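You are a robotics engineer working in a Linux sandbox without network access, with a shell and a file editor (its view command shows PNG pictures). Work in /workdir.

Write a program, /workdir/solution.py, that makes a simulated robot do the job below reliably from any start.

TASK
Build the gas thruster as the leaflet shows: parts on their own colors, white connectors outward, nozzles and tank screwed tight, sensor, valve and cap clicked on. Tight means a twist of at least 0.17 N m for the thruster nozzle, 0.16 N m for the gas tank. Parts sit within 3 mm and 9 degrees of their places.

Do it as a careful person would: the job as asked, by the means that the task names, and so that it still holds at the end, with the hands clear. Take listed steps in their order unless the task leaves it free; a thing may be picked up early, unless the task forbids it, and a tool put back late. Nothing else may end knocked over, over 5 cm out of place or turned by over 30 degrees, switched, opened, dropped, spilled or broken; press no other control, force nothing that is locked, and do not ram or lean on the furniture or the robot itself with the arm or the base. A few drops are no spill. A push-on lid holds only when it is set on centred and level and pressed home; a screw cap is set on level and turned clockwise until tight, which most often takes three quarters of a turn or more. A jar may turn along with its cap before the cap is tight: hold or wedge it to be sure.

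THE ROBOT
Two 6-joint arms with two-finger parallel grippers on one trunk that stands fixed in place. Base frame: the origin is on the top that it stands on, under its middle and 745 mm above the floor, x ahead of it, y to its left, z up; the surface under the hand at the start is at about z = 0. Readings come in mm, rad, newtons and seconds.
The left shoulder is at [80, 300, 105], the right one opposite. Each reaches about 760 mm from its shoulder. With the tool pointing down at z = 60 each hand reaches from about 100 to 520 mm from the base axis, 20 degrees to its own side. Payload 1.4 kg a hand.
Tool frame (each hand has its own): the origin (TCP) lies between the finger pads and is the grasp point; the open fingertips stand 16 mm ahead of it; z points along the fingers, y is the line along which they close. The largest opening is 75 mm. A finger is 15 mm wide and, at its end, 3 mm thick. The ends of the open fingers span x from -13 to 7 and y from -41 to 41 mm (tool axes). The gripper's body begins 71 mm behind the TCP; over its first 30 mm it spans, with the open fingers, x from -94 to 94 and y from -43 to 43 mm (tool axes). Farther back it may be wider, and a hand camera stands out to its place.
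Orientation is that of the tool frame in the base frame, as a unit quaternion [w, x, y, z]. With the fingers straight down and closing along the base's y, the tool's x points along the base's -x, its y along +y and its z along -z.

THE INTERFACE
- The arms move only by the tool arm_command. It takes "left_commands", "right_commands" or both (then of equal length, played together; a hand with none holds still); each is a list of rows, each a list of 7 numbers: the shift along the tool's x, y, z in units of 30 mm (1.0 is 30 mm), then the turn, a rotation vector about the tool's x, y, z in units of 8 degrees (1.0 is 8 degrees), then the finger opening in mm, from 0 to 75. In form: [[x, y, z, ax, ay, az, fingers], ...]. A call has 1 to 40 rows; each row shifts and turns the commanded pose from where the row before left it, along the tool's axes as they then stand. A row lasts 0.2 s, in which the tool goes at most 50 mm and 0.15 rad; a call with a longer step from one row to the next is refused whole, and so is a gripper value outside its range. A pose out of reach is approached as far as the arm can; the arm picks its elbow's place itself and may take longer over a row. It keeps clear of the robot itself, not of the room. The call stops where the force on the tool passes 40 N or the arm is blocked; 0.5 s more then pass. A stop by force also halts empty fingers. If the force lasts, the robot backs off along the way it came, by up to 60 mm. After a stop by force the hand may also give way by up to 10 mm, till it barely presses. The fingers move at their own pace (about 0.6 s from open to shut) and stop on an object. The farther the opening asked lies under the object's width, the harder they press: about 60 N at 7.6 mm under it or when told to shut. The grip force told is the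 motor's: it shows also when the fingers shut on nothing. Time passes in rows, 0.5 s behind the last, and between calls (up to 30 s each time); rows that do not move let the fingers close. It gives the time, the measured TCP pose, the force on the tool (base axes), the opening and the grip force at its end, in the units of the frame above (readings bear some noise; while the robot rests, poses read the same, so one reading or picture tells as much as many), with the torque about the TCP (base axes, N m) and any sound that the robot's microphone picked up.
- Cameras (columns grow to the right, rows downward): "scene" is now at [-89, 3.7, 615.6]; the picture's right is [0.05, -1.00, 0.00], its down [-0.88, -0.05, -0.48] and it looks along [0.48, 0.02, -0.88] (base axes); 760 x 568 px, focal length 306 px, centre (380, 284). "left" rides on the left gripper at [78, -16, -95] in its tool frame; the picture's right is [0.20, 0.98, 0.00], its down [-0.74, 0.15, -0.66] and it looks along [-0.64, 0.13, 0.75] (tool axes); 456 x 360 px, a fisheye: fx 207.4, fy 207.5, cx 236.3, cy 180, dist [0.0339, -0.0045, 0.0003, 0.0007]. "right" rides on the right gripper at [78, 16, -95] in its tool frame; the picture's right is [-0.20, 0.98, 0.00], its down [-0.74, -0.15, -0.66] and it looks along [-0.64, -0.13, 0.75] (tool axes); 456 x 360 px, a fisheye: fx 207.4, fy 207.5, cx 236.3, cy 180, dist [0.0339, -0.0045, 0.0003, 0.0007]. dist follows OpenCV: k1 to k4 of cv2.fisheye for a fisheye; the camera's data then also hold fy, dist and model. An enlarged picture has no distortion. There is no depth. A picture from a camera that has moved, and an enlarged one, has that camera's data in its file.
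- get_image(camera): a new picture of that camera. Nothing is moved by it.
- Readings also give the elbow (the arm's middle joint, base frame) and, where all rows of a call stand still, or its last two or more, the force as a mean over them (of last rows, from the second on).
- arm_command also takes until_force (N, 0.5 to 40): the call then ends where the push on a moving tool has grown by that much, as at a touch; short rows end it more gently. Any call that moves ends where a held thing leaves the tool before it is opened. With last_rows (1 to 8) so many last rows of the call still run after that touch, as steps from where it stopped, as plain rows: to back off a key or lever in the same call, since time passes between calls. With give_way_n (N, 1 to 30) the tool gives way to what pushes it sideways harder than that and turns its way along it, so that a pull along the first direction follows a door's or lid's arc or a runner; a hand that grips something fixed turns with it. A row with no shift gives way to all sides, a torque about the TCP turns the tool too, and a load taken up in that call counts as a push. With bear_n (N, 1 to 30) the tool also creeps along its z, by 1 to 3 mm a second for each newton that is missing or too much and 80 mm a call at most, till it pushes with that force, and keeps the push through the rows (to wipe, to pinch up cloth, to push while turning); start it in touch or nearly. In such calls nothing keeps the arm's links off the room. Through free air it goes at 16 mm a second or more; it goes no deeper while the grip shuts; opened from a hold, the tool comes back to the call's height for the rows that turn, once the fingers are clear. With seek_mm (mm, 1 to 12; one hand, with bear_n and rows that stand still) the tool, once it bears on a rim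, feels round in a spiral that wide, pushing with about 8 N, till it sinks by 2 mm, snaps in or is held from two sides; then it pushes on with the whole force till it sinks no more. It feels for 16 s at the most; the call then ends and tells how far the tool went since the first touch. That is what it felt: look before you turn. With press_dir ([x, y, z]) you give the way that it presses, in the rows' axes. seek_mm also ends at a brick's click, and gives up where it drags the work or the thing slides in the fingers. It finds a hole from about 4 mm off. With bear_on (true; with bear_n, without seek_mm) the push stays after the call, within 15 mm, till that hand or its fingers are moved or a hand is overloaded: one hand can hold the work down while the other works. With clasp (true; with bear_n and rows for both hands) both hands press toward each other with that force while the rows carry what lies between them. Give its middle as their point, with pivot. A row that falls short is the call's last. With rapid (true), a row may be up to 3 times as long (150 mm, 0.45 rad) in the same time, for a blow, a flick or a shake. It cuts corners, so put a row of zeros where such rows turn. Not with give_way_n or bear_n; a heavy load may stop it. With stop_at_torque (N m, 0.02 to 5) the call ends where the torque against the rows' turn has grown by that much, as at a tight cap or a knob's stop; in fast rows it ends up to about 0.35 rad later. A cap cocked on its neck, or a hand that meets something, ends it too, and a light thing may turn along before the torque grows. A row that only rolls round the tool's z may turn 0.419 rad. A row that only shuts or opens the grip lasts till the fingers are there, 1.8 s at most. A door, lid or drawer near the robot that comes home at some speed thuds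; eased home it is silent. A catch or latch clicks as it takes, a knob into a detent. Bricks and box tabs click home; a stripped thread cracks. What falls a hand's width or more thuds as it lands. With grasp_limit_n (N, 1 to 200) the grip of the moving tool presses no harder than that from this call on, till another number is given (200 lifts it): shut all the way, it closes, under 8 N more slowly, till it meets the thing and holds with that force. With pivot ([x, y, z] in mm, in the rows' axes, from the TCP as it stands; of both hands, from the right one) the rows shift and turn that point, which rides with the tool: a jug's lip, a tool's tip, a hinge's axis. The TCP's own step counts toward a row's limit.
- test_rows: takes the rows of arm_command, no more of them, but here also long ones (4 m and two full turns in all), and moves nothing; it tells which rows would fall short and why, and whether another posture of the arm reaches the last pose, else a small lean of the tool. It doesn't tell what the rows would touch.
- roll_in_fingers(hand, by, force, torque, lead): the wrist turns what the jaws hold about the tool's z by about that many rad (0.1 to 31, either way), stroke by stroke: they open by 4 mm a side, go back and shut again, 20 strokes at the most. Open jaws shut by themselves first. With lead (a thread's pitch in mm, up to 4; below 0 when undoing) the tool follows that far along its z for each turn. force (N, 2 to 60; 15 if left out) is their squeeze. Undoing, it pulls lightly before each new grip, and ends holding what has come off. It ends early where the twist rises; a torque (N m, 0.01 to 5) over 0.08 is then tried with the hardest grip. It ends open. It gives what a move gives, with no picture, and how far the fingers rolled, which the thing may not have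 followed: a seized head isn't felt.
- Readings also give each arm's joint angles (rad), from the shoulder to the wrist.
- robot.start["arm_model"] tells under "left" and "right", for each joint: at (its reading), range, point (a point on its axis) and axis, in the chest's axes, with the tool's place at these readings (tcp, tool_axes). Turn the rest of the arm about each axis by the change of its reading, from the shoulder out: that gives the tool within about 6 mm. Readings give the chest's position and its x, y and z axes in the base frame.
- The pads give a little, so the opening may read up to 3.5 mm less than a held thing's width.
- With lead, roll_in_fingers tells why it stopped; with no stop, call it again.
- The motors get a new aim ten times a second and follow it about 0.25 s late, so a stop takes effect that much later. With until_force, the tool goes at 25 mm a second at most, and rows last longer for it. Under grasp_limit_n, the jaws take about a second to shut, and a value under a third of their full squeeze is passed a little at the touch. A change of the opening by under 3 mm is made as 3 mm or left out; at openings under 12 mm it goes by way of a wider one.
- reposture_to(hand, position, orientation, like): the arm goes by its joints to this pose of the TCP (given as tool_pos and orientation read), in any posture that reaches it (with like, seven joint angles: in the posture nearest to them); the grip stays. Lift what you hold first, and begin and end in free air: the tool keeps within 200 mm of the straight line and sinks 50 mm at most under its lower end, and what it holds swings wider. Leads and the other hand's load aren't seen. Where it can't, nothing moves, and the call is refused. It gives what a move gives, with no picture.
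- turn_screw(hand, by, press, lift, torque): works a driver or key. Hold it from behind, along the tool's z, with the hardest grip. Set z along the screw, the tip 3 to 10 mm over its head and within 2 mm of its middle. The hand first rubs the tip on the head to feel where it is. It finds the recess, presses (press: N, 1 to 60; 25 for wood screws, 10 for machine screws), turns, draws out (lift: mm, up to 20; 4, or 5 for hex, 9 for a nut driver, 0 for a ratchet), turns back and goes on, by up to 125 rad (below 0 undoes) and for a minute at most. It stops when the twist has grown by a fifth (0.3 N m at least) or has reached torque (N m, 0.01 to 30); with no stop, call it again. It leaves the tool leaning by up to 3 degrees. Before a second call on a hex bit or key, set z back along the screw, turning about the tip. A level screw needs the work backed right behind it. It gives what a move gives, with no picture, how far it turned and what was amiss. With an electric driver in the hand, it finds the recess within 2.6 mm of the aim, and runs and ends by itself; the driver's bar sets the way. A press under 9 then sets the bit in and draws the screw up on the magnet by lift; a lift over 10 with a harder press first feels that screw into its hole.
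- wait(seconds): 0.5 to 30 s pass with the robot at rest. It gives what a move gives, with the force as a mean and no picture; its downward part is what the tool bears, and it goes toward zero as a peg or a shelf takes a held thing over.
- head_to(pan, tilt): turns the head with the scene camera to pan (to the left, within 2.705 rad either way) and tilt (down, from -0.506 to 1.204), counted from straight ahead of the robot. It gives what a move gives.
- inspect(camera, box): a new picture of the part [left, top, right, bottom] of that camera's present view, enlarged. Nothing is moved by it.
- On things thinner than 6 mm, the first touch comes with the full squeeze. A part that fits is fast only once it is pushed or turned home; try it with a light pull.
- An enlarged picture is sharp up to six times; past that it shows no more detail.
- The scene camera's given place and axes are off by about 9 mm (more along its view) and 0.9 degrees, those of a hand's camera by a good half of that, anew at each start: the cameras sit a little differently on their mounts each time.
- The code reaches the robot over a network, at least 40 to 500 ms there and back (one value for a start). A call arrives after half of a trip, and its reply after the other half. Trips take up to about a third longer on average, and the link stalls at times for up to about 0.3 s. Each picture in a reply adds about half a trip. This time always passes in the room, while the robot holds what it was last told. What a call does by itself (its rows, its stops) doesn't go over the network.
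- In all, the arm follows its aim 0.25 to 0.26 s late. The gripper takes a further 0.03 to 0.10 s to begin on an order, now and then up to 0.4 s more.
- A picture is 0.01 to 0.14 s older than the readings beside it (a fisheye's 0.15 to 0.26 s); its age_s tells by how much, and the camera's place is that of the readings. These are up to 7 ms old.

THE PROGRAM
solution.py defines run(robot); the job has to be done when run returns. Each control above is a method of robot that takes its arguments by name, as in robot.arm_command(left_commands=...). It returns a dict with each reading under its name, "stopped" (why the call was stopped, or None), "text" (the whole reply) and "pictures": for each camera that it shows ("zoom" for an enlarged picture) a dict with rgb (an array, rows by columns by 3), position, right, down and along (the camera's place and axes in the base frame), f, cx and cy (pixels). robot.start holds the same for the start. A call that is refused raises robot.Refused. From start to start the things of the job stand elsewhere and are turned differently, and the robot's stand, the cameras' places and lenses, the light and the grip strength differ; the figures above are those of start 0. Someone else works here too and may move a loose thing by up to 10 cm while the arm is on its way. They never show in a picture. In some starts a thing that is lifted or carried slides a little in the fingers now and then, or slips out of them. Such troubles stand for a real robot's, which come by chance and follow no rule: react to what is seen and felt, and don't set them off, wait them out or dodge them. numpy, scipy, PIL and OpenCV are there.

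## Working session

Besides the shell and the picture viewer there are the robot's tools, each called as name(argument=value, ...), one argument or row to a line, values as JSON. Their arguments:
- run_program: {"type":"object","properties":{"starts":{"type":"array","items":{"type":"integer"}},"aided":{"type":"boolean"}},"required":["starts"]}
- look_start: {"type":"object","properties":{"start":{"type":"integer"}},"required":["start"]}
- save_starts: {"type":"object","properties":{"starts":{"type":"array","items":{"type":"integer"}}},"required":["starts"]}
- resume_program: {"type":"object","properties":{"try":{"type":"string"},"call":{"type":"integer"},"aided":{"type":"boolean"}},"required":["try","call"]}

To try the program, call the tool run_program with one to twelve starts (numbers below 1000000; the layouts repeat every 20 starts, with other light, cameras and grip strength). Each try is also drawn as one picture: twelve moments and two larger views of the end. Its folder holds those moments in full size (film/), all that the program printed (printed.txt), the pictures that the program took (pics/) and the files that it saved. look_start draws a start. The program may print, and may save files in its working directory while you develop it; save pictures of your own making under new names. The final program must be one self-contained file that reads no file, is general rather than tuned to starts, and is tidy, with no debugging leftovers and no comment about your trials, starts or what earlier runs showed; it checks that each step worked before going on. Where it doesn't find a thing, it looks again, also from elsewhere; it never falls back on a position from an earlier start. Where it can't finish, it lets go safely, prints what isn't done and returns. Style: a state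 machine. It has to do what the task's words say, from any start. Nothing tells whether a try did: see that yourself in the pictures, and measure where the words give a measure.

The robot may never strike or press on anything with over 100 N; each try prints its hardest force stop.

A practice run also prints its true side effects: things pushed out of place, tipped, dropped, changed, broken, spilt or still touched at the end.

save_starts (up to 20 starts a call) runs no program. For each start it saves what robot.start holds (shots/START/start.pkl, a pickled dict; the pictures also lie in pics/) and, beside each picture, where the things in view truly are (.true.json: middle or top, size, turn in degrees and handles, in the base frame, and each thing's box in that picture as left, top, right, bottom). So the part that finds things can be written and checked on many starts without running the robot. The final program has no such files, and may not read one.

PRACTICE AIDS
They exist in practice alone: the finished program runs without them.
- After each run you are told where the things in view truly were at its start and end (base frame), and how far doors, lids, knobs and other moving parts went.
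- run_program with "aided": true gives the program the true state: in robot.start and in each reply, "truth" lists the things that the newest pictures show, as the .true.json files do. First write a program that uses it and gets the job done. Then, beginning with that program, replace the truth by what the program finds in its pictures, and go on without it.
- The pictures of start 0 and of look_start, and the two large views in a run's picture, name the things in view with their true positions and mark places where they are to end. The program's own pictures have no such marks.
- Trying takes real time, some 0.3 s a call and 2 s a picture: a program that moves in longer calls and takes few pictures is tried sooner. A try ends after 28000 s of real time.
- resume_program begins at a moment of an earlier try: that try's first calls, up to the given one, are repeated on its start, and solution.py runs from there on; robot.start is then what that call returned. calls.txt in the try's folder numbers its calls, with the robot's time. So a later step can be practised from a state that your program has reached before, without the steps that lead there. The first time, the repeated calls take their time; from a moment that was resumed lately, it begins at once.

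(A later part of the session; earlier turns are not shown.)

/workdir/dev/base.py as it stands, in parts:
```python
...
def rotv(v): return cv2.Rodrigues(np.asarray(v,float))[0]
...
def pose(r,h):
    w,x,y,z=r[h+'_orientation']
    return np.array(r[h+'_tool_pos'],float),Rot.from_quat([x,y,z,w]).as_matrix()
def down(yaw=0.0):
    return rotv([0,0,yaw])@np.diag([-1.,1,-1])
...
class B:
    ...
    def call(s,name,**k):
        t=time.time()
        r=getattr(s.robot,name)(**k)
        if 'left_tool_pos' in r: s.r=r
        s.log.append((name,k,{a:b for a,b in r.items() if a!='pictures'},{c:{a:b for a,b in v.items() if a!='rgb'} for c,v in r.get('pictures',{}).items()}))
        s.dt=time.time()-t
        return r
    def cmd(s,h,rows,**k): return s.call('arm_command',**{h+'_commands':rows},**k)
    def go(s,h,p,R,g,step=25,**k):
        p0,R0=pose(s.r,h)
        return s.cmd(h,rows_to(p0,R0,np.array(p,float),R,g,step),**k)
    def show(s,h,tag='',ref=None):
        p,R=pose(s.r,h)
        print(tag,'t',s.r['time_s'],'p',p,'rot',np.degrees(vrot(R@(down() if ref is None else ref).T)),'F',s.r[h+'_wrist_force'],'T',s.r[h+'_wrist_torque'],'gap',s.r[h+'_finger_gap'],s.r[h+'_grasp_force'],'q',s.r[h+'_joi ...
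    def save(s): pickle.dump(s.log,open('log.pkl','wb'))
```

```bash
cd /workdir; cut -c1-260 runs/003_start0/printed.txt | head -110; cat runs/003_start0/pics/06[678]_zoom.json; python3 - <<'E'
from PIL import Image
import glob
fs=sorted(glob.glob('runs/003_start0/pics/0[67]*.png'))
W=Image.new('RGB',(456*3,456*2))
for k,f in enumerate(fs): W.paste(Image.open(f),((k%3)*456,(k//3)*456))
W.save('pics/a.png')
E
```

```text
still t 0.8 p [396.8 296.9 110.5] rot [-0.11  1.49  0.  ] F [0.8, 0.0, -0.2] T [0.0, 0.0, 0.01] gap 75.0 0.1 q [0.007, 0.45, 0.0, 1.333, 1.384, 1.569, 0.007] None dt 0.49
time_s: 0.8
left_tool_pos: [396.8, 296.9, 110.5]
left_orientation: [-0.013, 0.0, 1.0, -0.001]
left_wrist_force: [0.8, 0.0, -0.2]
left_mean force: [0.23, -0.18, 0.16]
left_wrist_torque: [0.0, 0.0, 0.01]
left_finger_gap: 75.0
left_grasp_force: 0.1
left_joint angles: [0.007, 0.45, 0.0, 1.333, 1.384, 1.569, 0.007]
left_elbow: [195.0, 299.0, 343.0]
right_tool_pos: [397.4, -296.7, 118.8]
right_orientation: [-0.018, 0.0, 1.0, 0.002]
right_wrist_force: [0.3, 0.3, -0.3]
right_mean force: [0.08, -0.06, -0.08]
right_wrist_torque: [0.03, 0.01, -0.03]
right_finger_gap: 75.0
right_grasp_force: 0.0
right_joint angles: [0.007, 0.464, 0.0, 1.283, 1.429, 1.566, 0.007]
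right_elbow: [198.1, -299.0, 341.1]
left joints allow a turn about the tool's z of: [2.094, -2.094]
chest position: [0.0, 0.2, 105.2]
chest axes: [[1.0, 0.0, 0.0], [0.0, 1.0, 0.0], [0.0, 0.0, 1.0]]
head pan, tilt: [0.052, 1.072] []
still t 1.6 p [396.8 296.9 110.5] rot [-0.11  1.49  0.  ] F [-0.5, 0.0, -0.2] T [0.0, 0.0, 0.02] gap 75.0 0.1 q [0.007, 0.45, 0.0, 1.333, 1.384, 1.569, 0.007] None dt 0.46
x30 t 2.4 p [367.5 297.9 111.5] rot [-0.11  1.6   0.11] F [6.2, -0.3, 2.6] T [0.01, 0.05, 0.02] gap 75.0 0.0 q [0.005, 0.332, 0.0, 1.496, 1.342, 1.569, 0.005] None dt 0.49
x30 t 3.2 p [336.9 297.9 111.7] rot [-0.11  1.6   0.  ] F [4.8, 0.6, 2.1] T [0.02, 0.05, -0.02] gap 75.0 0.1 q [0.005, 0.213, 0.0, 1.646, 1.311, 1.569, 0.005] None dt 0.48
x30 t 4.0 p [308.5 297.9 113.8] rot [-0.11  1.6  -0.11] F [4.1, 0.5, 2.3] T [-0.01, 0.03, -0.05] gap 75.0 0.0 q [0.007, 0.103, 0.0, 1.766, 1.3, 1.569, 0.005] None dt 0.47
y-1 t 4.8 p [307.3 297.7 112.7] rot [-0.11  1.83  0.  ] F [1.1, 0.4, 0.7] T [0.0, 0.04, 0.0] gap 75.0 0.1 q [0.007, 0.103, 0.0, 1.772, 1.297, 1.569, 0.007] None dt 0.45
y-1 t 5.5 p [307.5 296.2 112.4] rot [-0.11  1.83  0.  ] F [2.0, 0.0, 1.5] T [-0.01, 0.05, -0.01] gap 75.0 0.0 q [0.012, 0.103, 0.0, 1.772, 1.297, 1.569, 0.01] None dt 0.46
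y-1 t 6.3 p [306.6 295.  112.2] rot [-0.11  1.83  0.  ] F [1.1, 0.8, 0.3] T [-0.01, 0.03, -0.05] gap 75.0 0.1 q [0.017, 0.101, 0.0, 1.777, 1.297, 1.569, 0.016] None dt 1.07
y-1 t 7.1 p [306.7 293.6 111.8] rot [-0.11  1.83  0.  ] F [2.5, -0.6, 1.4] T [0.0, 0.05, -0.01] gap 75.0 0.1 q [0.021, 0.101, 0.0, 1.777, 1.295, 1.569, 0.021] None dt 0.47
y-1 t 7.9 p [306.6 293.5 111.9] rot [-0.11  1.83  0.  ] F [1.3, -0.2, 0.3] T [-0.02, 0.0, -0.02] gap 75.0 0.0 q [0.021, 0.101, 0.0, 1.777, 1.295, 1.569, 0.021] None dt 0.47
y-1 t 8.7 p [306.5 291.8 112. ] rot [-0.11  1.83  0.  ] F [1.4, 1.2, -0.3] T [-0.02, 0.01, -0.05] gap 75.0 0.1 q [0.028, 0.101, 0.0, 1.778, 1.295, 1.569, 0.028] None dt 0.59
y-1 t 9.5 p [306.4 290.8 111.9] rot [-0.11  1.83  0.  ] F [1.3, 0.6, -0.2] T [-0.02, 0.03, -0.04] gap 75.0 0.0 q [0.031, 0.101, 0.0, 1.778, 1.295, 1.569, 0.031] None dt 0.44
y-1 t 10.3 p [306.3 289.7 112. ] rot [-0.11  1.83  0.  ] F [0.4, -0.2, 0.4] T [0.0, 0.01, -0.05] gap 75.0 0.0 q [0.035, 0.101, 0.0, 1.778, 1.295, 1.569, 0.035] None dt 0.44
y+1 t 11.1 p [306.5 290.5 111.9] rot [-0.11  1.83  0.23] F [-1.2, -0.7, -1.3] T [-0.02, 0.02, 0.02] gap 75.0 0.1 q [0.031, 0.101, 0.0, 1.777, 1.295, 1.569, 0.033] None dt 0.42
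y+1 t 11.9 p [306.5 290.7 111.9] rot [-0.11  1.83  0.11] F [-0.6, -0.7, -1.2] T [0.01, 0.03, -0.01] gap 75.0 0.1 q [0.03, 0.101, 0.0, 1.777, 1.295, 1.569, 0.031] None dt 1.06
y+1 t 12.7 p [306.9 291.6 111.5] rot [-0.11  1.72  0.11] F [3.2, -1.8, 2.2] T [-0.02, 0.06, 0.09] gap 75.0 0.0 q [0.028, 0.101, 0.0, 1.778, 1.292, 1.569, 0.028] None dt 0.42
y+1 t 13.4 p [306.8 293.2 111.7] rot [-0.11  1.72  0.11] F [2.0, -0.8, 0.4] T [0.01, 0.04, 0.02] gap 75.0 0.1 q [0.023, 0.099, 0.0, 1.778, 1.293, 1.569, 0.024] None dt 0.44
y+1 t 14.2 p [306.8 293.6 111.7] rot [-0.11  1.83  0.11] F [0.8, -1.9, 0.2] T [0.01, 0.0, 0.07] gap 75.0 0.1 q [0.021, 0.101, 0.0, 1.778, 1.293, 1.569, 0.023] None dt 0.42
y+1 t 15.0 p [306.5 294.7 111.7] rot [-0.11  1.83  0.11] F [0.7, 0.0, -0.1] T [-0.01, 0.0, 0.06] gap 75.0 0.1 q [0.017, 0.099, 0.0, 1.778, 1.293, 1.569, 0.019] None dt 0.45
y+1 t 15.9 p [306.5 294.8 111.7] rot [-0.11  1.83  0.11] F [1.1, -0.6, -0.4] T [0.01, 0.01, 0.02] gap 75.0 0.0 q [0.017, 0.101, 0.0, 1.778, 1.293, 1.569, 0.019] None dt 0.44
y+1 t 16.7 p [306.6 296.  111.7] rot [-0.11  1.83  0.11] F [1.7, 0.4, 0.9] T [-0.03, 0.01, 0.04] gap 75.0 0.1 q [0.012, 0.101, 0.0, 1.778, 1.293, 1.569, 0.014] None dt 0.42
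x+1 t 17.5 p [306.6 296.  111.7] rot [-0.11  1.83  0.11] F [1.6, -0.6, 0.0] T [-0.02, 0.02, 0.02] gap 75.0 0.0 q [0.012, 0.099, 0.0, 1.778, 1.293, 1.569, 0.014] None dt 1.05
x+1 t 18.3 p [305.5 296.  112.4] rot [-0.11  1.6   0.11] F [2.6, -0.8, 0.1] T [0.0, 0.0, 0.01] gap 75.0 0.1 q [0.012, 0.093, 0.0, 1.784, 1.293, 1.569, 0.014] None dt 0.50
x+1 t 19.1 p [304.1 295.7 112.1] rot [-0.11  1.6   0.11] F [4.1, -0.5, 1.0] T [0.01, 0.05, 0.06] gap 75.0 0.0 q [0.012, 0.087, 0.0, 1.791, 1.292, 1.569, 0.014] None dt 0.44
x+1 t 19.9 p [303.6 295.8 112.6] rot [-0.11  1.6   0.11] F [2.0, -0.7, 0.4] T [0.01, 0.01, 0.04] gap 75.0 0.1 q [0.012, 0.086, 0.0, 1.791, 1.293, 1.569, 0.014] None dt 0.43
x+1 t 20.6 p [303.4 296.1 112.5] rot [-0.11  1.6   0.11] F [1.0, -0.7, 0.1] T [0.0, -0.05, 0.05] gap 75.0 0.0 q [0.012, 0.086, 0.0, 1.791, 1.293, 1.569, 0.014] None dt 0.47
x+1 t 21.4 p [303.  296.1 113. ] rot [-0.11  1.38  0.11] F [1.6, -0.4, 0.0] T [-0.05, -0.01, 0.03] gap 75.0 0.0 q [0.012, 0.08, 0.0, 1.794, 1.293, 1.569, 0.014] None dt 0.43
x+1 t 22.3 p [300.7 296.3 112.7] rot [-0.11  1.6   0.11] F [3.1, -0.7, 1.0] T [0.04, 0.0, 0.06] gap 75.0 0.1 q [0.012, 0.075, 0.0, 1.803, 1.292, 1.569, 0.014] None dt 0.49
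x+1 t 23.1 p [300.6 296.3 112.6] rot [-0.11  1.6   0.11] F [1.5, -1.3, 2.0] T [0.0, -0.02, 0.03] gap 75.0 0.0 q [0.012, 0.075, 0.0, 1.803, 1.293, 1.569, 0.014] None dt 1.09
x-1 t 23.9 p [300.6 296.3 112.6] rot [-0.11  1.6   0.11] F [1.2, -1.0, 0.8] T [0.03, 0.01, 0.05] gap 75.0 0.0 q [0.012, 0.075, 0.0, 1.803, 1.293, 1.569, 0.014] None dt 0.45
x-1 t 24.7 p [300.8 296.4 112.6] rot [-0.11  1.6   0.11] F [0.2, -0.2, 0.4] T [0.0, 0.01, 0.03] gap 75.0 0.0 q [0.012, 0.075, 0.0, 1.803, 1.292, 1.569, 0.014] None dt 0.50
x-1 t 25.5 p [300.8 296.4 112.6] rot [-0.11  1.6   0.11] F [-1.0, -0.9, -1.2] T [0.03, 0.03, 0.04] gap 75.0 0.0 q [0.012, 0.075, 0.0, 1.803, 1.292, 1.569, 0.014] None dt 0.48
x-1 t 26.3 p [301.1 296.4 112.5] rot [-0.11  1.6   0.11] F [-1.1, -1.3, -1.4] T [-0.02, 0.01, 0.03] gap 75.0 0.1 q [0.012, 0.077, 0.0, 1.801, 1.292, 1.569, 0.014] None dt 0.46
x-1 t 27.1 p [302.6 296.4 112.6] rot [-0.11  1.6   0.11] F [-1.7, -1.3, -0.1] T [0.02, 0.0, -0.01] gap 75.0 0.1 q [0.012, 0.082, 0.0, 1.794, 1.292, 1.569, 0.014] None dt 0.54
x-1 t 27.8 p [303.  296.4 112.7] rot [-0.11  1.6   0.11] F [-2.7, -1.2, -0.5] T [-0.01, 0.02, 0.04] gap 75.0 0.2 q [0.012, 0.084, 0.0, 1.794, 1.292, 1.569, 0.014] None dt 0.46
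x-1 t 28.6 p [304.9 296.2 112.8] rot [-0.11  1.38  0.11] F [-2.7, -0.3, 0.0] T [0.01, 0.02, 0.02] gap 75.0 0.1 q [0.012, 0.087, 0.0, 1.787, 1.292, 1.569, 0.014] None dt 1.10
x-1 t 29.4 p [305.5 296.3 113. ] rot [-0.11  1.49  0.11] F [-1.4, -1.0, -0.7] T [0.0, 0.01, 0.05] gap 75.0 0.2 q [0.012, 0.091, 0.0, 1.784, 1.293, 1.569, 0.014] None dt 0.50
z+1 t 30.2 p [305.8 296.3 112.9] rot [-0.11  1.38  0.11] F [-1.0, -0.8, 1.3] T [0.0, 0.02, 0.05] gap 75.0 0.1 q [0.012, 0.091, 0.0, 1.784, 1.292, 1.569, 0.014] None dt 0.61
z+1 t 31.0 p [306.7 296.2 112.5] rot [-0.11  1.15  0.11] F [-0.4, -1.4, 1.1] T [-0.02, 0.01, 0.02] gap 75.0 0.0 q [0.012, 0.093, 0.0, 1.784, 1.288, 1.569, 0.014] None dt 0.51
z+1 t 31.8 p [306.7 296.2 112.5] rot [-0.11  1.15  0.11] F [0.8, -1.0, 0.3] T [0.01, 0.0, 0.04] gap 75.0 0.0 q [0.012, 0.093, 0.0, 1.784, 1.288, 1.569, 0.014] None dt 0.43
z+1 t 32.6 p [306.5 296.3 111.3] rot [-0.11  1.15  0.11] F [0.1, -0.4, 1.5] T [-0.01, 0.03, 0.04] gap 75.0 0.0 q [0.012, 0.093, 0.0, 1.787, 1.283, 1.569, 0.014] None dt 0.47
z+1 t 33.4 p [306.6 296.4 110.4] rot [-0.11  1.15  0.23] F [-1.0, -0.1, 0.7] T [0.01, 0.01, 0.03] gap 75.0 0.0 q [0.01, 0.093, 0.0, 1.791, 1.279, 1.569, 0.014] None dt 0.52
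z+1 t 34.2 p [305.9 296.3 108.2] rot [-0.11  1.26  0.11] F [3.3, -0.9, 1.8] T [0.02, 0.03, 0.08] gap 75.0 0.0 q [0.01, 0.091, 0.0, 1.801, 1.272, 1.569, 0.014] None dt 1.07
z+1 t 35.0 p [305.8 296.4 108.1] rot [-0.11  1.26  0.23] F [0.2, -0.5, 0.6] T [0.01, 0.01, 0.06] gap 75.0 0.0 q [0.01, 0.093, 0.0, 1.801, 1.272, 1.569, 0.014] None dt 0.56
z+1 t 35.7 p [306.9 296.4 107. ] rot [-0.11  1.26  0.23] F [0.3, -0.7, 1.2] T [-0.04, 0.07, 0.03] gap 75.0 0.1 q [0.01, 0.094, 0.0, 1.803, 1.267, 1.569, 0.014] None dt 0.45
z-1 t 36.5 p [306.5 296.4 107.1] rot [-0.11  1.26  0.23] F [1.5, 0.2, 0.7] T [0.03, 0.02, 0.03] gap 75.0 0.0 q [0.01, 0.094, 0.0, 1.803, 1.269, 1.569, 0.014] None dt 0.44
z-1 t 37.3 p [306.5 296.4 107.1] rot [-0.11  1.26  0.23] F [1.0, -1.9, 0.4] T [0.02, 0.02, 0.03] gap 75.0 0.1 q [0.01, 0.094, 0.0, 1.803, 1.269, 1.569, 0.014] None dt 0.47
z-1 t 38.1 p [306.4 296.4 107.1] rot [-0.11  1.38  0.23] F [-1.2, -0.3, -0.6] T [0.01, -0.03, 0.04] gap 75.0 0.0 q [0.01, 0.094, 0.0, 1.803, 1.269, 1.569, 0.014] None dt 0.45
z-1 t 38.9 p [306.4 296.6 108.1] rot [-0.11  1.38  0.23] F [-1.9, -0.5, -1.1] T [0.01, -0.05, 0.03] gap 75.0 0.1 q [0.01, 0.094, 0.0, 1.799, 1.272, 1.569, 0.014] None dt 0.43
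z-1 t 39.7 p [306.7 296.4 109.7] rot [-0.11  1.26  0.23] F [-0.1, -0.9, -0.1] T [0.02, 0.02, 0.0] gap 75.0 0.1 q [0.01, 0.094, 0.0, 1.792, 1.279, 1.569, 0.014] None dt 1.05
z-1 t 40.5 p [306.7 296.5 109.8] rot [-0.11  1.26  0.23] F [-0.5, 0.5, -0.4] T [0.02, -0.03, 0.05] gap 75.0 0.1 q [0.01, 0.094, 0.0, 1.792, 1.279, 1.569, 0.014] None dt 0.45
z-1 t 41.3 p [306.1 296.7 111.1] rot [-0.11  1.49  0.23] F [-1.4, -0.8, -0.6] T [-0.01, -0.01, 0.03] gap 75.0 0.1 q [0.01, 0.094, 0.0, 1.787, 1.286, 1.569, 0.014] None dt 0.48
z-1 t 42.1 p [306.2 296.7 111.1] rot [-0.11  1.49  0.23] F [-1.9, -0.5, -0.4] T [-0.04, -0.01, 0.06] gap 75.0 0.0 q [0.01, 0.094, 0.0, 1.787, 1.286, 1.569, 0.014] None dt 0.44
go t 44.6 p [353.2  76.5 112. ] rot [-0.51 -0.43  0.19] F [-4.6, 4.2, -2.5] T [-0.05, -0.01, 0.05] gap 75.0 0.0 q [0.653, 0.555, 0.0, 1.164, 1.412, 1.569, -0.007] None dt 1.46
go t 45.4 p [352.8  73.1 110. ] rot [ 0.47  0.32 -0.43] F [-4.2, 2.9, -2.8] T [-0.02, -0.01, 0.03] gap 75.0 0.0 q [0.661, 0.585, 0.0, 1.129, 1.438, 1.574, -0.009] None dt 1.11
go t 46.2 p [353.7  72.9 109.8] rot [ 0.29  0.14 -0.17] F [2.4, -1.6, 2.1] T [0.02, -0.02, -0.02] gap 75.0 0.0 q [0.66, 0.583, 0.0, 1.131, 1.433, 1.573, -0.007] None dt 0.58
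taken dict_keys(['stopped', 'text', 'taken', 'truth', 'pictures']) 1.2650337219238281
1.79 times; it has an f, cx and cy of its own 1.2600667476654053 (456, 456, 3) {'position': array([282.4, 107.8, 204.3]), 'right': array([0.45, 0.9 , 0.  ]), 'down': array([ 0.68, -0.34,  0.65]), 'along': array([ 0.58, -0.29, -0.76]), 'f': 371.1, 'cx': 244.9, 
0.51 times; it has an f, cx and cy of its own 1.0139453411102295 (456, 456, 3) {'position': array([282.8, 108.2, 204. ]), 'right': array([0.44, 0.9 , 0.  ]), 'down': array([ 0.68, -0.34,  0.65]), 'along': array([ 0.58, -0.29, -0.76]), 'f': 106.3, 'cx': 227.8, 
1.24 times; it has an f, cx and cy of its own 0.7490487098693848 (456, 456, 3) {'position': array([282.8, 108.2, 204. ]), 'right': array([0.44, 0.9 , 0.  ]), 'down': array([ 0.68, -0.34,  0.65]), 'along': array([ 0.58, -0.29, -0.76]), 'f': 257.0, 'cx': 550.8, 
shut t 48.5 p [352.1  73.4 108.8] rot [  0.     0.47 -37.92] F [-0.8, 1.3, -0.3] T [-0.02, 0.01, 0.04] gap 0.0 46.2 q [0.66, 0.578, 0.0, 1.143, 1.428, 1.569, -0.002] None dt 0.80
3.86 times; it has an f, cx and cy of its own 0.8903031349182129 (456, 456, 3) {'position': array([281.2, 108.3, 203.1]), 'right': array([ 0.44,  0.9 , -0.  ]), 'down': array([ 0.68, -0.33,  0.65]), 'along': array([ 0.58, -0.29, -0.76]), 'f': 801.4, 'cx': 190.
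[{'name': 'thruster manifold', 'centre': [353.0, 74.0, 24.0], 'size': [160.0, 130.0, 47.0], 'yaw': -91.0, 'tilt': 0, 'foot_top_z': [0.0, 47.0]}, {'name': 'blue valve coil', 'centre': [364.0, 248.0, 12.0], 'size': [33.0, 24.0, 24.0], 'yaw': 1.0, 'tilt': 0, 'foo
{"position": [282.4, 107.8, 204.3], "right": [0.4459, 0.895, 0.0029], "down": [0.6775, -0.3397, 0.6525], "along": [0.585, -0.2891, -0.7578], "f": 371.1, "cx": 244.9, "cy": 369.7, "age_s": 0.214}{"position": [282.8, 108.2, 204.0], "right": [0.4448, 0.8956, 0.0031], "down": [0.6785, -0.3393, 0.6516], "along": [0.5846, -0.2878, -0.7585], "f": 106.3, "cx": 227.8, "cy": 227.8, "age_s": 0.217}{"position": [282.8, 108.2, 204.0], "right": [0.4449, 0.8956, 0.0032], "down": [0.6785, -0.3394, 0.6515], "along": [0.5846, -0.2877, -0.7586], "f": 257.0, "cx": 550.8, "cy": 550.8, "age_s": 0.214}
```

View /workdir/pics/a.png

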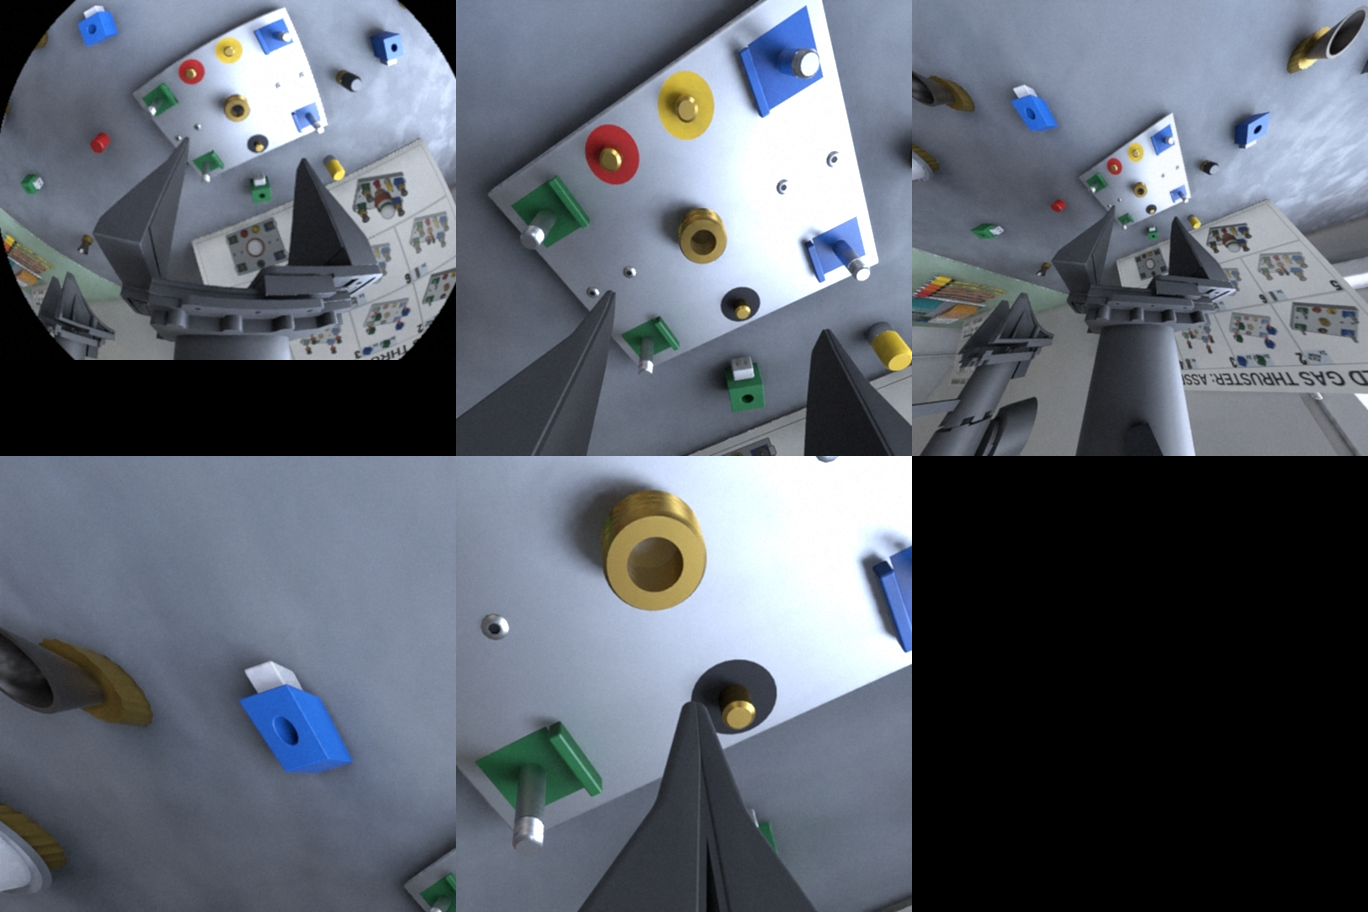

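```bash
cd /workdir; cat >> dev/base.py <<'E'
def project(pic,X):
    d=np.atleast_2d(np.asarray(X,float))-np.asarray(pic['position'])
    x,y,z=d@np.asarray(pic['right']),d@np.asarray(pic['down']),d@np.asarray(pic['along'])
    if pic.get('model')=='fisheye':
        r=np.hypot(x,y)+1e-9; t=np.arctan2(r,z); k=pic['dist']
        s=t*(1+k[0]*t**2+k[1]*t**4+k[2]*t**6+k[3]*t**8)/r
        return np.stack([pic['cx']+pic['f']*x*s,pic['cy']+pic['fy']*y*s],1)
    return np.stack([pic['cx']+pic['f']*x/z,pic['cy']+pic['f']*y/z],1)
def campic(b,h):
    p0,R0=pose(b.robot.start,h); pic=dict(b.robot.start['pictures'][h]); p,R=pose(b.r,h)
    pic['position']=p+R@R0.T@(pic['position']-p0)
    for k in('right','down','along'): pic[k]=R@R0.T@pic[k]
    return pic
def zoom(b,h,X,half):
    u,v=project(campic(b,h),X)[0]
    u=min(max(u,half),456-half); v=min(max(v,half),360-half)
    return b.call('inspect',camera=h,box=[int(u-half),int(v-half),int(u+half),int(v+half)])['pictures']['zoom']
def truth(b,name):
    for n,k,r,p in b.log[::-1]+[(0,0,b.robot.start,0)]:
        t=[t for t in r.get('truth',[]) if t['name']==name]
        if t: return t
E
cat > dev/e2.py <<'E'
def run(robot):
    b=B(robot); h='left'
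    M=np.array([353,74,12.])
    b.go(h,[330,230,120],down(np.radians(-15)),75)
    for p,yaw,tilt in [([353,74,110],-38,0),([353,74,110],20,0),([353,74,110],-100,0),([380,50,90],-38,0),([320,100,130],-38,0),([370,60,90],-38,20),([340,60,85],-70,0),([340,90,85],0,0)]:
        R=down(np.radians(yaw))@rotv([0,np.radians(-tilt),0])
        b.go(h,p,R,75); b.go(h,p,R,75); b.call('wait',seconds=1); b.show(h,'view',R)
        b.call('get_image',camera=h)
        zoom(b,h,M,110); zoom(b,h,M,55)
    R=down(np.radians(-38))
    b.go(h,[353,74,80],R,50); b.go(h,[353,74,80],R,50)
    b.go(h,[353,74,50],R,50); b.show(h,'low',R)
    zoom(b,h,M,70)
    b.cmd(h,[[0,0,1/3,0,0,0,50]]*3,until_force=8); b.show(h,'touch',R)
    zoom(b,h,M,70)
    b.cmd(h,[[0,0,-3/30,0,0,0,50]]); b.cmd(h,[[0,0,0,0,0,0,0]]); b.show(h,'shut',R)
    zoom(b,h,M,70)
    b.cmd(h,[[0,0,-5/30,0,0,0,0]]*6,until_force=25); b.show(h,'lift',R)
    r=b.call('wait',seconds=1); print(r['text'])
    zoom(b,h,M,110); print(truth(b,'thruster manifold'))
    b.save()
E
cat dev/base.py dev/e2.py > solution.py
```

```text
(no output)
```

run_program(
  starts=[0],
  aided=true,
)

```text
start 0: the program ran to its end; ended at 53 s after 61 calls; force stops 0; side effects: th manifold is still touched; picture: runs/004_start0/film.png
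truly, at the start (base frame, mm): thruster manifold middle [353.0, 74.0, 24.0], turned -91.0 degrees; blue valve coil middle [364.0, 248.0, 12.0], turned 1.0 degrees; blue valve coil middle [210.0, 10.0, 12.0], turned 163.0 degrees; green valve coil middle [465.0, 48.0, 12.0], turned 161.0 degrees; green valve coil middle [270.0, -259.0, 12.0], turned 58.0 degrees; bronze filter middle [425.0, 430.0, 18.0], turned -13.0 degrees; heater collar middle [441.0, -151.0, 14.0], turned -121.0 degrees; thruster nozzle middle [317.0, 300.0, 17.0], turned -169.0 degrees; thruster nozzle middle [245.0, 369.0, 17.0], turned 15.0 degrees; thruster nozzle middle [160.0, -58.0, 17.0], turned -139.0 degrees; thruster nozzle middle [424.0, -313.0, 17.0], turned -108.0 degrees; gas tank middle [155.0, -185.0, 49.0], turned 10.0 degrees; pressure sensor middle [482.0, 146.0, 17.0], turned 150.0 degrees; relief valve middle [380.0, 190.0, 14.0], turned -137.0 degrees; fill port cap middle [304.0, -82.0, 10.0], turned -146.0 degrees; leaflet middle [620.0, 101.0, 133.0], turned -89.0 degrees
truly, at the end (base frame, mm): thruster manifold middle [357.0, 71.0, 39.0], turned -89.0 degrees; blue valve coil middle [364.0, 248.0, 12.0], turned 1.0 degrees; blue valve coil middle [210.0, 10.0, 12.0], turned 163.0 degrees; green valve coil middle [465.0, 48.0, 12.0], turned 161.0 degrees; green valve coil middle [270.0, -259.0, 12.0], turned 58.0 degrees; bronze filter middle [425.0, 430.0, 18.0], turned -13.0 degrees; heater collar middle [441.0, -151.0, 14.0], turned -121.0 degrees; thruster nozzle middle [317.0, 300.0, 17.0], turned -169.0 degrees; thruster nozzle middle [245.0, 369.0, 17.0], turned 15.0 degrees; thruster nozzle middle [160.0, -58.0, 17.0], turned -139.0 degrees; thruster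 nozzle middle [424.0, -313.0, 17.0], turned -108.0 degrees; gas tank middle [155.0, -185.0, 49.0], turned 10.0 degrees; pressure sensor middle [482.0, 146.0, 17.0], turned 150.0 degrees; relief valve middle [380.0, 190.0, 14.0], turned -137.0 degrees; fill port cap middle [304.0, -82.0, 10.0], turned -146.0 degrees; leaflet middle [620.0, 101.0, 133.0], turned -89.0 degrees
 0.  0.3] F [-0.8, 0.3, -0.8] T [-0.02, -0.02, -0.04] gap 75.0 0.0 q [0.658, 0.393, 0.0, 1.332, 1.417, 1.571, 0.0] None dt 0.68
view t 31.5 p [369.7  59.3  89.5] rot [ 0.11  0.1  -0.04] F [2.8, -1.3, 0.9] T [0.03, 0.01, -0.02] gap 75.0 0.0 q [0.66, 0.312, 0.0, 1.602, 0.88, 1.569, -0.002] None dt 0.72
view t 36.1 p [340.5  59.9  85.3] rot [ 0.06 -0.32 -0.05] F [-0.5, 1.5, 0.0] T [-0.06, 0.01, 0.02] gap 75.0 0.1 q [0.763, 0.536, 0.0, 1.299, 1.302, 1.574, -0.463] None dt 0.79
view t 41.7 p [340.7  90.4  85. ] rot [ 0.11  0.   -0.34] F [2.0, -1.0, -0.1] T [0.02, 0.04, 0.02] gap 75.0 0.0 q [0.574, 0.45, 0.0, 1.429, 1.262, 1.573, 0.571] None dt 0.85
low t 45.7 p [350.4  73.2  50.3] rot [ 0.04  0.11 -0.43] F [-6.7, 6.1, -1.5] T [-0.06, -0.01, 0.08] gap 49.9 0.2 q [0.663, 0.574, 0.0, 1.381, 1.189, 1.571, -0.005] None dt 1.18
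touch t 47.8 p [350.3  73.9  32.4] rot [ 0.22  0.29 -0.28] F [1.7, -1.1, 1.2] T [0.0, 0.08, 0.01] gap 49.9 0.1 q [0.661, 0.592, 0.0, 1.428, 1.131, 1.571, -0.007] stopped in row 3 (left hand): the force on the tool changed by as much as was asked; the commanded pose now lies on the row's line, as far along as the tool got dt 1.19
shut t 49.7 p [350.7  73.5  34.1] rot [ 0.19  0.54 -0.54] F [2.6, -1.3, 0.2] T [-0.17, 0.14, 0.02] gap 23.6 59.7 q [0.661, 0.592, 0.0, 1.419, 1.14, 1.567, -0.012] None dt 0.70
lift t 51.6 p [352.1  71.3  51. ] rot [ 0.23  1.01 -0.64] F [-7.4, 7.4, -10.6] T [-0.06, 0.03, -0.03] gap 23.2 59.5 q [0.663, 0.599, 0.0, 1.34, 1.218, 1.564, -0.01] None dt 1.51
time_s: 53.1
left_tool_pos: [352.4, 71.7, 51.1]
left_orientation: [-0.009, 0.331, 0.944, -0.001]
left_wrist_force: [-2.0, 1.1, -7.1]
left_mean force: [-2.51, 2.02, -7.59]
left_wrist_torque: [-0.04, 0.02, -0.02]
left_finger_gap: 23.2
left_grasp_force: 59.9
left_joint angles: [0.661, 0.599, 0.0, 1.34, 1.218, 1.564, -0.012]
left_elbow: [193.1, 195.9, 323.0]
right_tool_pos: [397.4, -296.7, 118.9]
right_orientation: [-0.018, 0.0, 1.0, 0.002]
right_wrist_force: [-0.1, -0.1, -1.0]
right_mean force: [0.24, 0.02, -0.08]
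right_wrist_torque: [0.0, 0.03, 0.0]
right_finger_gap: 75.0
right_grasp_force: 0.1
right_joint angles: [0.007, 0.464, 0.0, 1.283, 1.429, 1.566, 0.007]
right_elbow: [198.1, -299.0, 341.1]
chest position: [0.0, 0.2, 105.2]
chest axes: [[1.0, 0.0, -0.0001], [0.0, 1.0, 0.0], [0.0001, 0.0, 1.0]]
head pan, tilt: [0.052, 1.072]
[{'name': 'thruster manifold', 'centre': [357.0, 71.0, 39.0], 'size': [160.0, 130.0, 47.0], 'yaw': -89.0, 'tilt': 2, 'foot_top_z': [12.0, 67.0]}]
```

```bash
cd /workdir; cat > dev/mont.py <<'E'
import sys,glob
from PIL import Image, ImageDraw
def mont(fs,out,cols=4,size=456):
    rows=(len(fs)+cols-1)//cols
    W=Image.new('RGB',(size*cols,size*rows))
    for k,f in enumerate(fs):
        im=Image.open(f).convert('RGB'); s=size/max(im.size); im=im.resize((int(im.width*s),int(im.height*s)),Image.LANCZOS)
        ImageDraw.Draw(im).text((3,3),'/'.join(f.split('/')[-1:]),fill=(255,0,255))
        W.paste(im,((k%cols)*size,(k//cols)*size))
    W.save(out)
if __name__=='__main__':
    mont(sys.argv[3:],'/workdir/pics/a.png',int(sys.argv[1]),int(sys.argv[2]))
E
R=$(ls -d runs/*/ | tail -1); cut -c1-260 $R/printed.txt | head -50; python3 dev/mont.py 5 400 $R/pics/*zoom.png
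```

```text
view t 5.7 p [352.6  73.5 110.6] rot [ 0.03 -0.25 -0.17] F [-1.7, 0.9, -1.7] T [0.01, -0.02, 0.02] gap 75.0 0.0 q [0.661, 0.569, 0.0, 1.148, 1.422, 1.574, -0.005] None dt 0.82
view t 11.0 p [354.   74.2 109.5] rot [0.11 0.02 0.17] F [2.4, -2.1, 0.9] T [0.04, 0.0, -0.01] gap 75.0 0.0 q [0.562, 0.49, 0.0, 1.274, 1.379, 1.573, 0.915] None dt 0.93
view t 17.9 p [351.4  73.3 111.9] rot [-0.26 -0.22 -0.14] F [-1.5, 1.2, -0.5] T [-0.03, 0.01, 0.02] gap 75.0 0.1 q [0.761, 0.464, 0.0, 1.302, 1.37, 1.571, -0.986] None dt 1.26
view t 23.2 p [380.   50.4  90.9] rot [ 0.    0.   -0.17] F [-0.5, -0.1, -0.2] T [-0.01, -0.03, -0.02] gap 75.0 0.1 q [0.663, 0.749, 0.0, 0.934, 1.459, 1.571, -0.002] None dt 1.46
view t 27.4 p [320.2  99.4 130.3] rot [0.  0.  0.3] F [-0.8, 0.3, -0.8] T [-0.02, -0.02, -0.04] gap 75.0 0.0 q [0.658, 0.393, 0.0, 1.332, 1.417, 1.571, 0.0] None dt 0.68
view t 31.5 p [369.7  59.3  89.5] rot [ 0.11  0.1  -0.04] F [2.8, -1.3, 0.9] T [0.03, 0.01, -0.02] gap 75.0 0.0 q [0.66, 0.312, 0.0, 1.602, 0.88, 1.569, -0.002] None dt 0.72
view t 36.1 p [340.5  59.9  85.3] rot [ 0.06 -0.32 -0.05] F [-0.5, 1.5, 0.0] T [-0.06, 0.01, 0.02] gap 75.0 0.1 q [0.763, 0.536, 0.0, 1.299, 1.302, 1.574, -0.463] None dt 0.79
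view t 41.7 p [340.7  90.4  85. ] rot [ 0.11  0.   -0.34] F [2.0, -1.0, -0.1] T [0.02, 0.04, 0.02] gap 75.0 0.0 q [0.574, 0.45, 0.0, 1.429, 1.262, 1.573, 0.571] None dt 0.85
low t 45.7 p [350.4  73.2  50.3] rot [ 0.04  0.11 -0.43] F [-6.7, 6.1, -1.5] T [-0.06, -0.01, 0.08] gap 49.9 0.2 q [0.663, 0.574, 0.0, 1.381, 1.189, 1.571, -0.005] None dt 1.18
touch t 47.8 p [350.3  73.9  32.4] rot [ 0.22  0.29 -0.28] F [1.7, -1.1, 1.2] T [0.0, 0.08, 0.01] gap 49.9 0.1 q [0.661, 0.592, 0.0, 1.428, 1.131, 1.571, -0.007] stopped in row 3 (left hand): the force on the tool changed by as much as was asked; the commanded
shut t 49.7 p [350.7  73.5  34.1] rot [ 0.19  0.54 -0.54] F [2.6, -1.3, 0.2] T [-0.17, 0.14, 0.02] gap 23.6 59.7 q [0.661, 0.592, 0.0, 1.419, 1.14, 1.567, -0.012] None dt 0.70
lift t 51.6 p [352.1  71.3  51. ] rot [ 0.23  1.01 -0.64] F [-7.4, 7.4, -10.6] T [-0.06, 0.03, -0.03] gap 23.2 59.5 q [0.663, 0.599, 0.0, 1.34, 1.218, 1.564, -0.01] None dt 1.51
time_s: 53.1
left_tool_pos: [352.4, 71.7, 51.1]
left_orientation: [-0.009, 0.331, 0.944, -0.001]
left_wrist_force: [-2.0, 1.1, -7.1]
left_mean force: [-2.51, 2.02, -7.59]
left_wrist_torque: [-0.04, 0.02, -0.02]
left_finger_gap: 23.2
left_grasp_force: 59.9
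left_joint angles: [0.661, 0.599, 0.0, 1.34, 1.218, 1.564, -0.012]
left_elbow: [193.1, 195.9, 323.0]
right_tool_pos: [397.4, -296.7, 118.9]
right_orientation: [-0.018, 0.0, 1.0, 0.002]
right_wrist_force: [-0.1, -0.1, -1.0]
right_mean force: [0.24, 0.02, -0.08]
right_wrist_torque: [0.0, 0.03, 0.0]
right_finger_gap: 75.0
right_grasp_force: 0.1
right_joint angles: [0.007, 0.464, 0.0, 1.283, 1.429, 1.566, 0.007]
right_elbow: [198.1, -299.0, 341.1]
chest position: [0.0, 0.2, 105.2]
chest axes: [[1.0, 0.0, -0.0001], [0.0, 1.0, 0.0], [0.0001, 0.0, 1.0]]
head pan, tilt: [0.052, 1.072]
[{'name': 'thruster manifold', 'centre': [357.0, 71.0, 39.0], 'size': [160.0, 130.0, 47.0], 'yaw': -89.0, 'tilt': 2, 'foot_top_z': [12.0, 67.0]}]
```

View /workdir/pics/a.png

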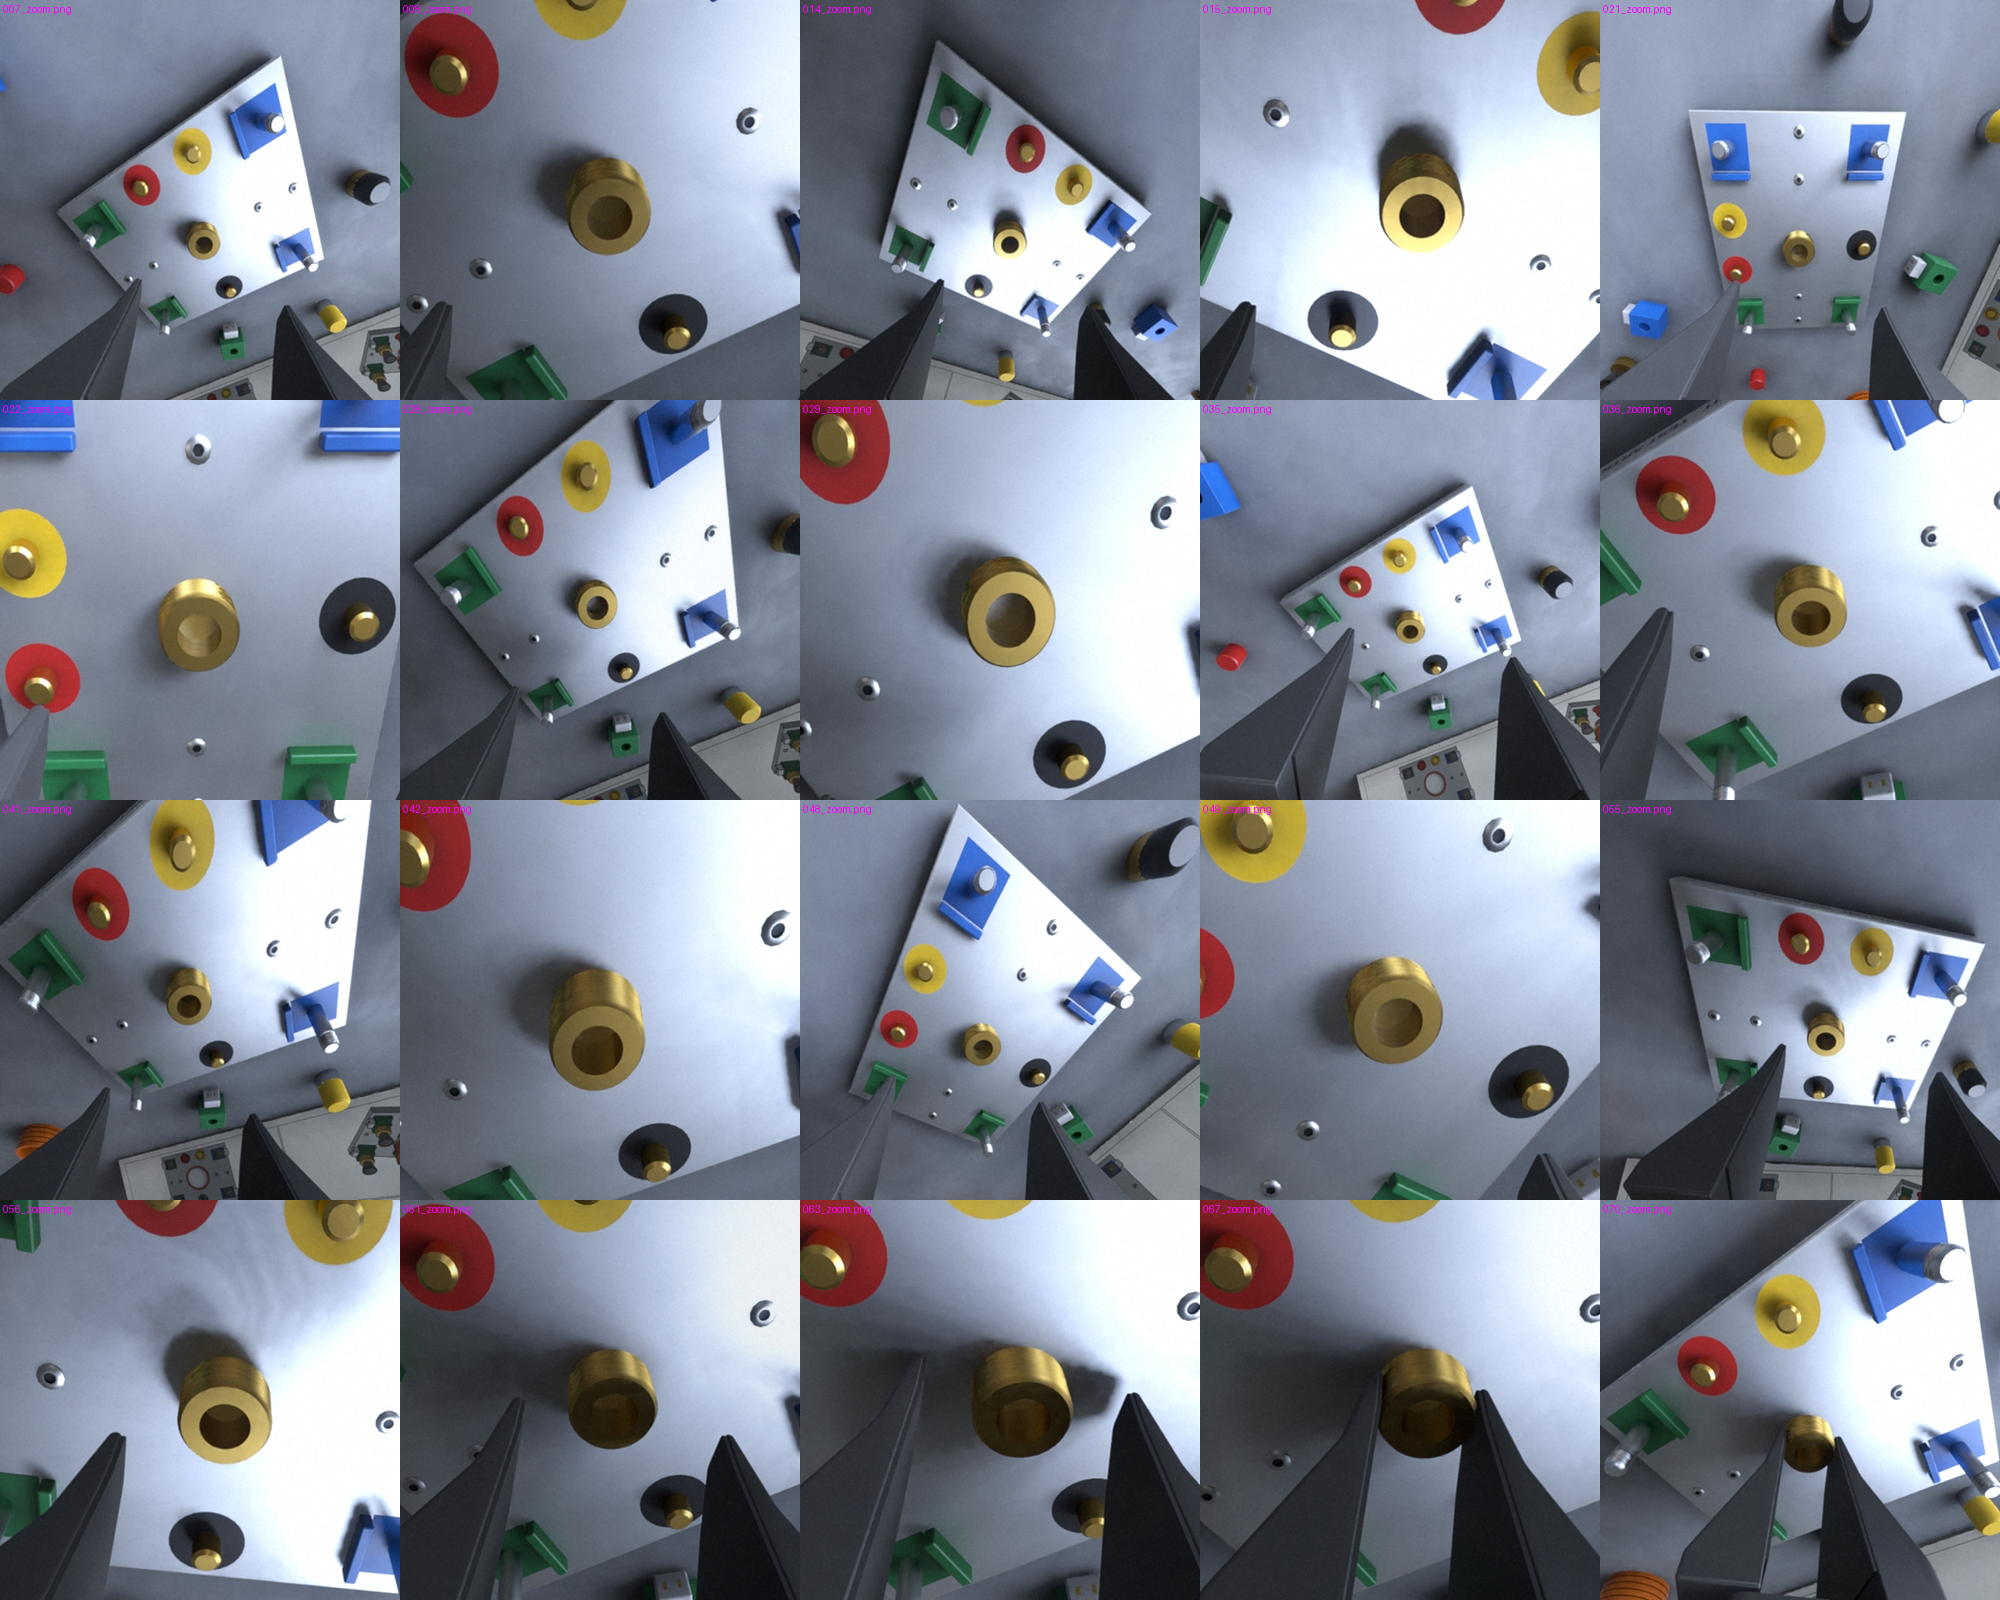

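```bash
cd /workdir; cat > dev/util.py <<'E'
import json,glob,numpy as np,cv2
def load(f):
    p=json.load(open(f.replace('.png','.json')))
    for k in('position','right','down','along'): p[k]=np.array(p[k],float)
    p['rgb']=cv2.imread(f)[...,::-1].copy()
    return p
def lastrun(): return sorted(glob.glob('/workdir/runs/*'))[-1]
E
python3 - <<'E'
import sys; sys.path.insert(0,'dev')
from util import *; from base import *
p=load('runs/002_start0/pics/012_zoom.png')
src=np.float32([[226,164],[619,198],[595,470],[164,434]])
S=7
dst=np.float32([[-80,65],[80,65],[80,-65],[-80,-65]])
H=cv2.getPerspectiveTransform(src,(dst*[1,-1]+[90,75]).astype(np.float32)*S)
im=cv2.warpPerspective(p['rgb'],H,(180*S,150*S),flags=cv2.INTER_CUBIC)
for x in range(-80,81,10):
    cv2.line(im,((x+90)*S,0),((x+90)*S,150*S),(255,0,255),1); cv2.putText(im,str(x),((x+90)*S,20),0,.5,(255,255,0))
for y in range(-70,71,10):
    cv2.line(im,(0,(75-y)*S),(180*S,(75-y)*S),(255,0,255),1); cv2.putText(im,str(y),(0,(75-y)*S),0,.5,(255,255,0))
cv2.imwrite('pics/a.png',im[...,::-1])
E
```

```text
(no output)
```

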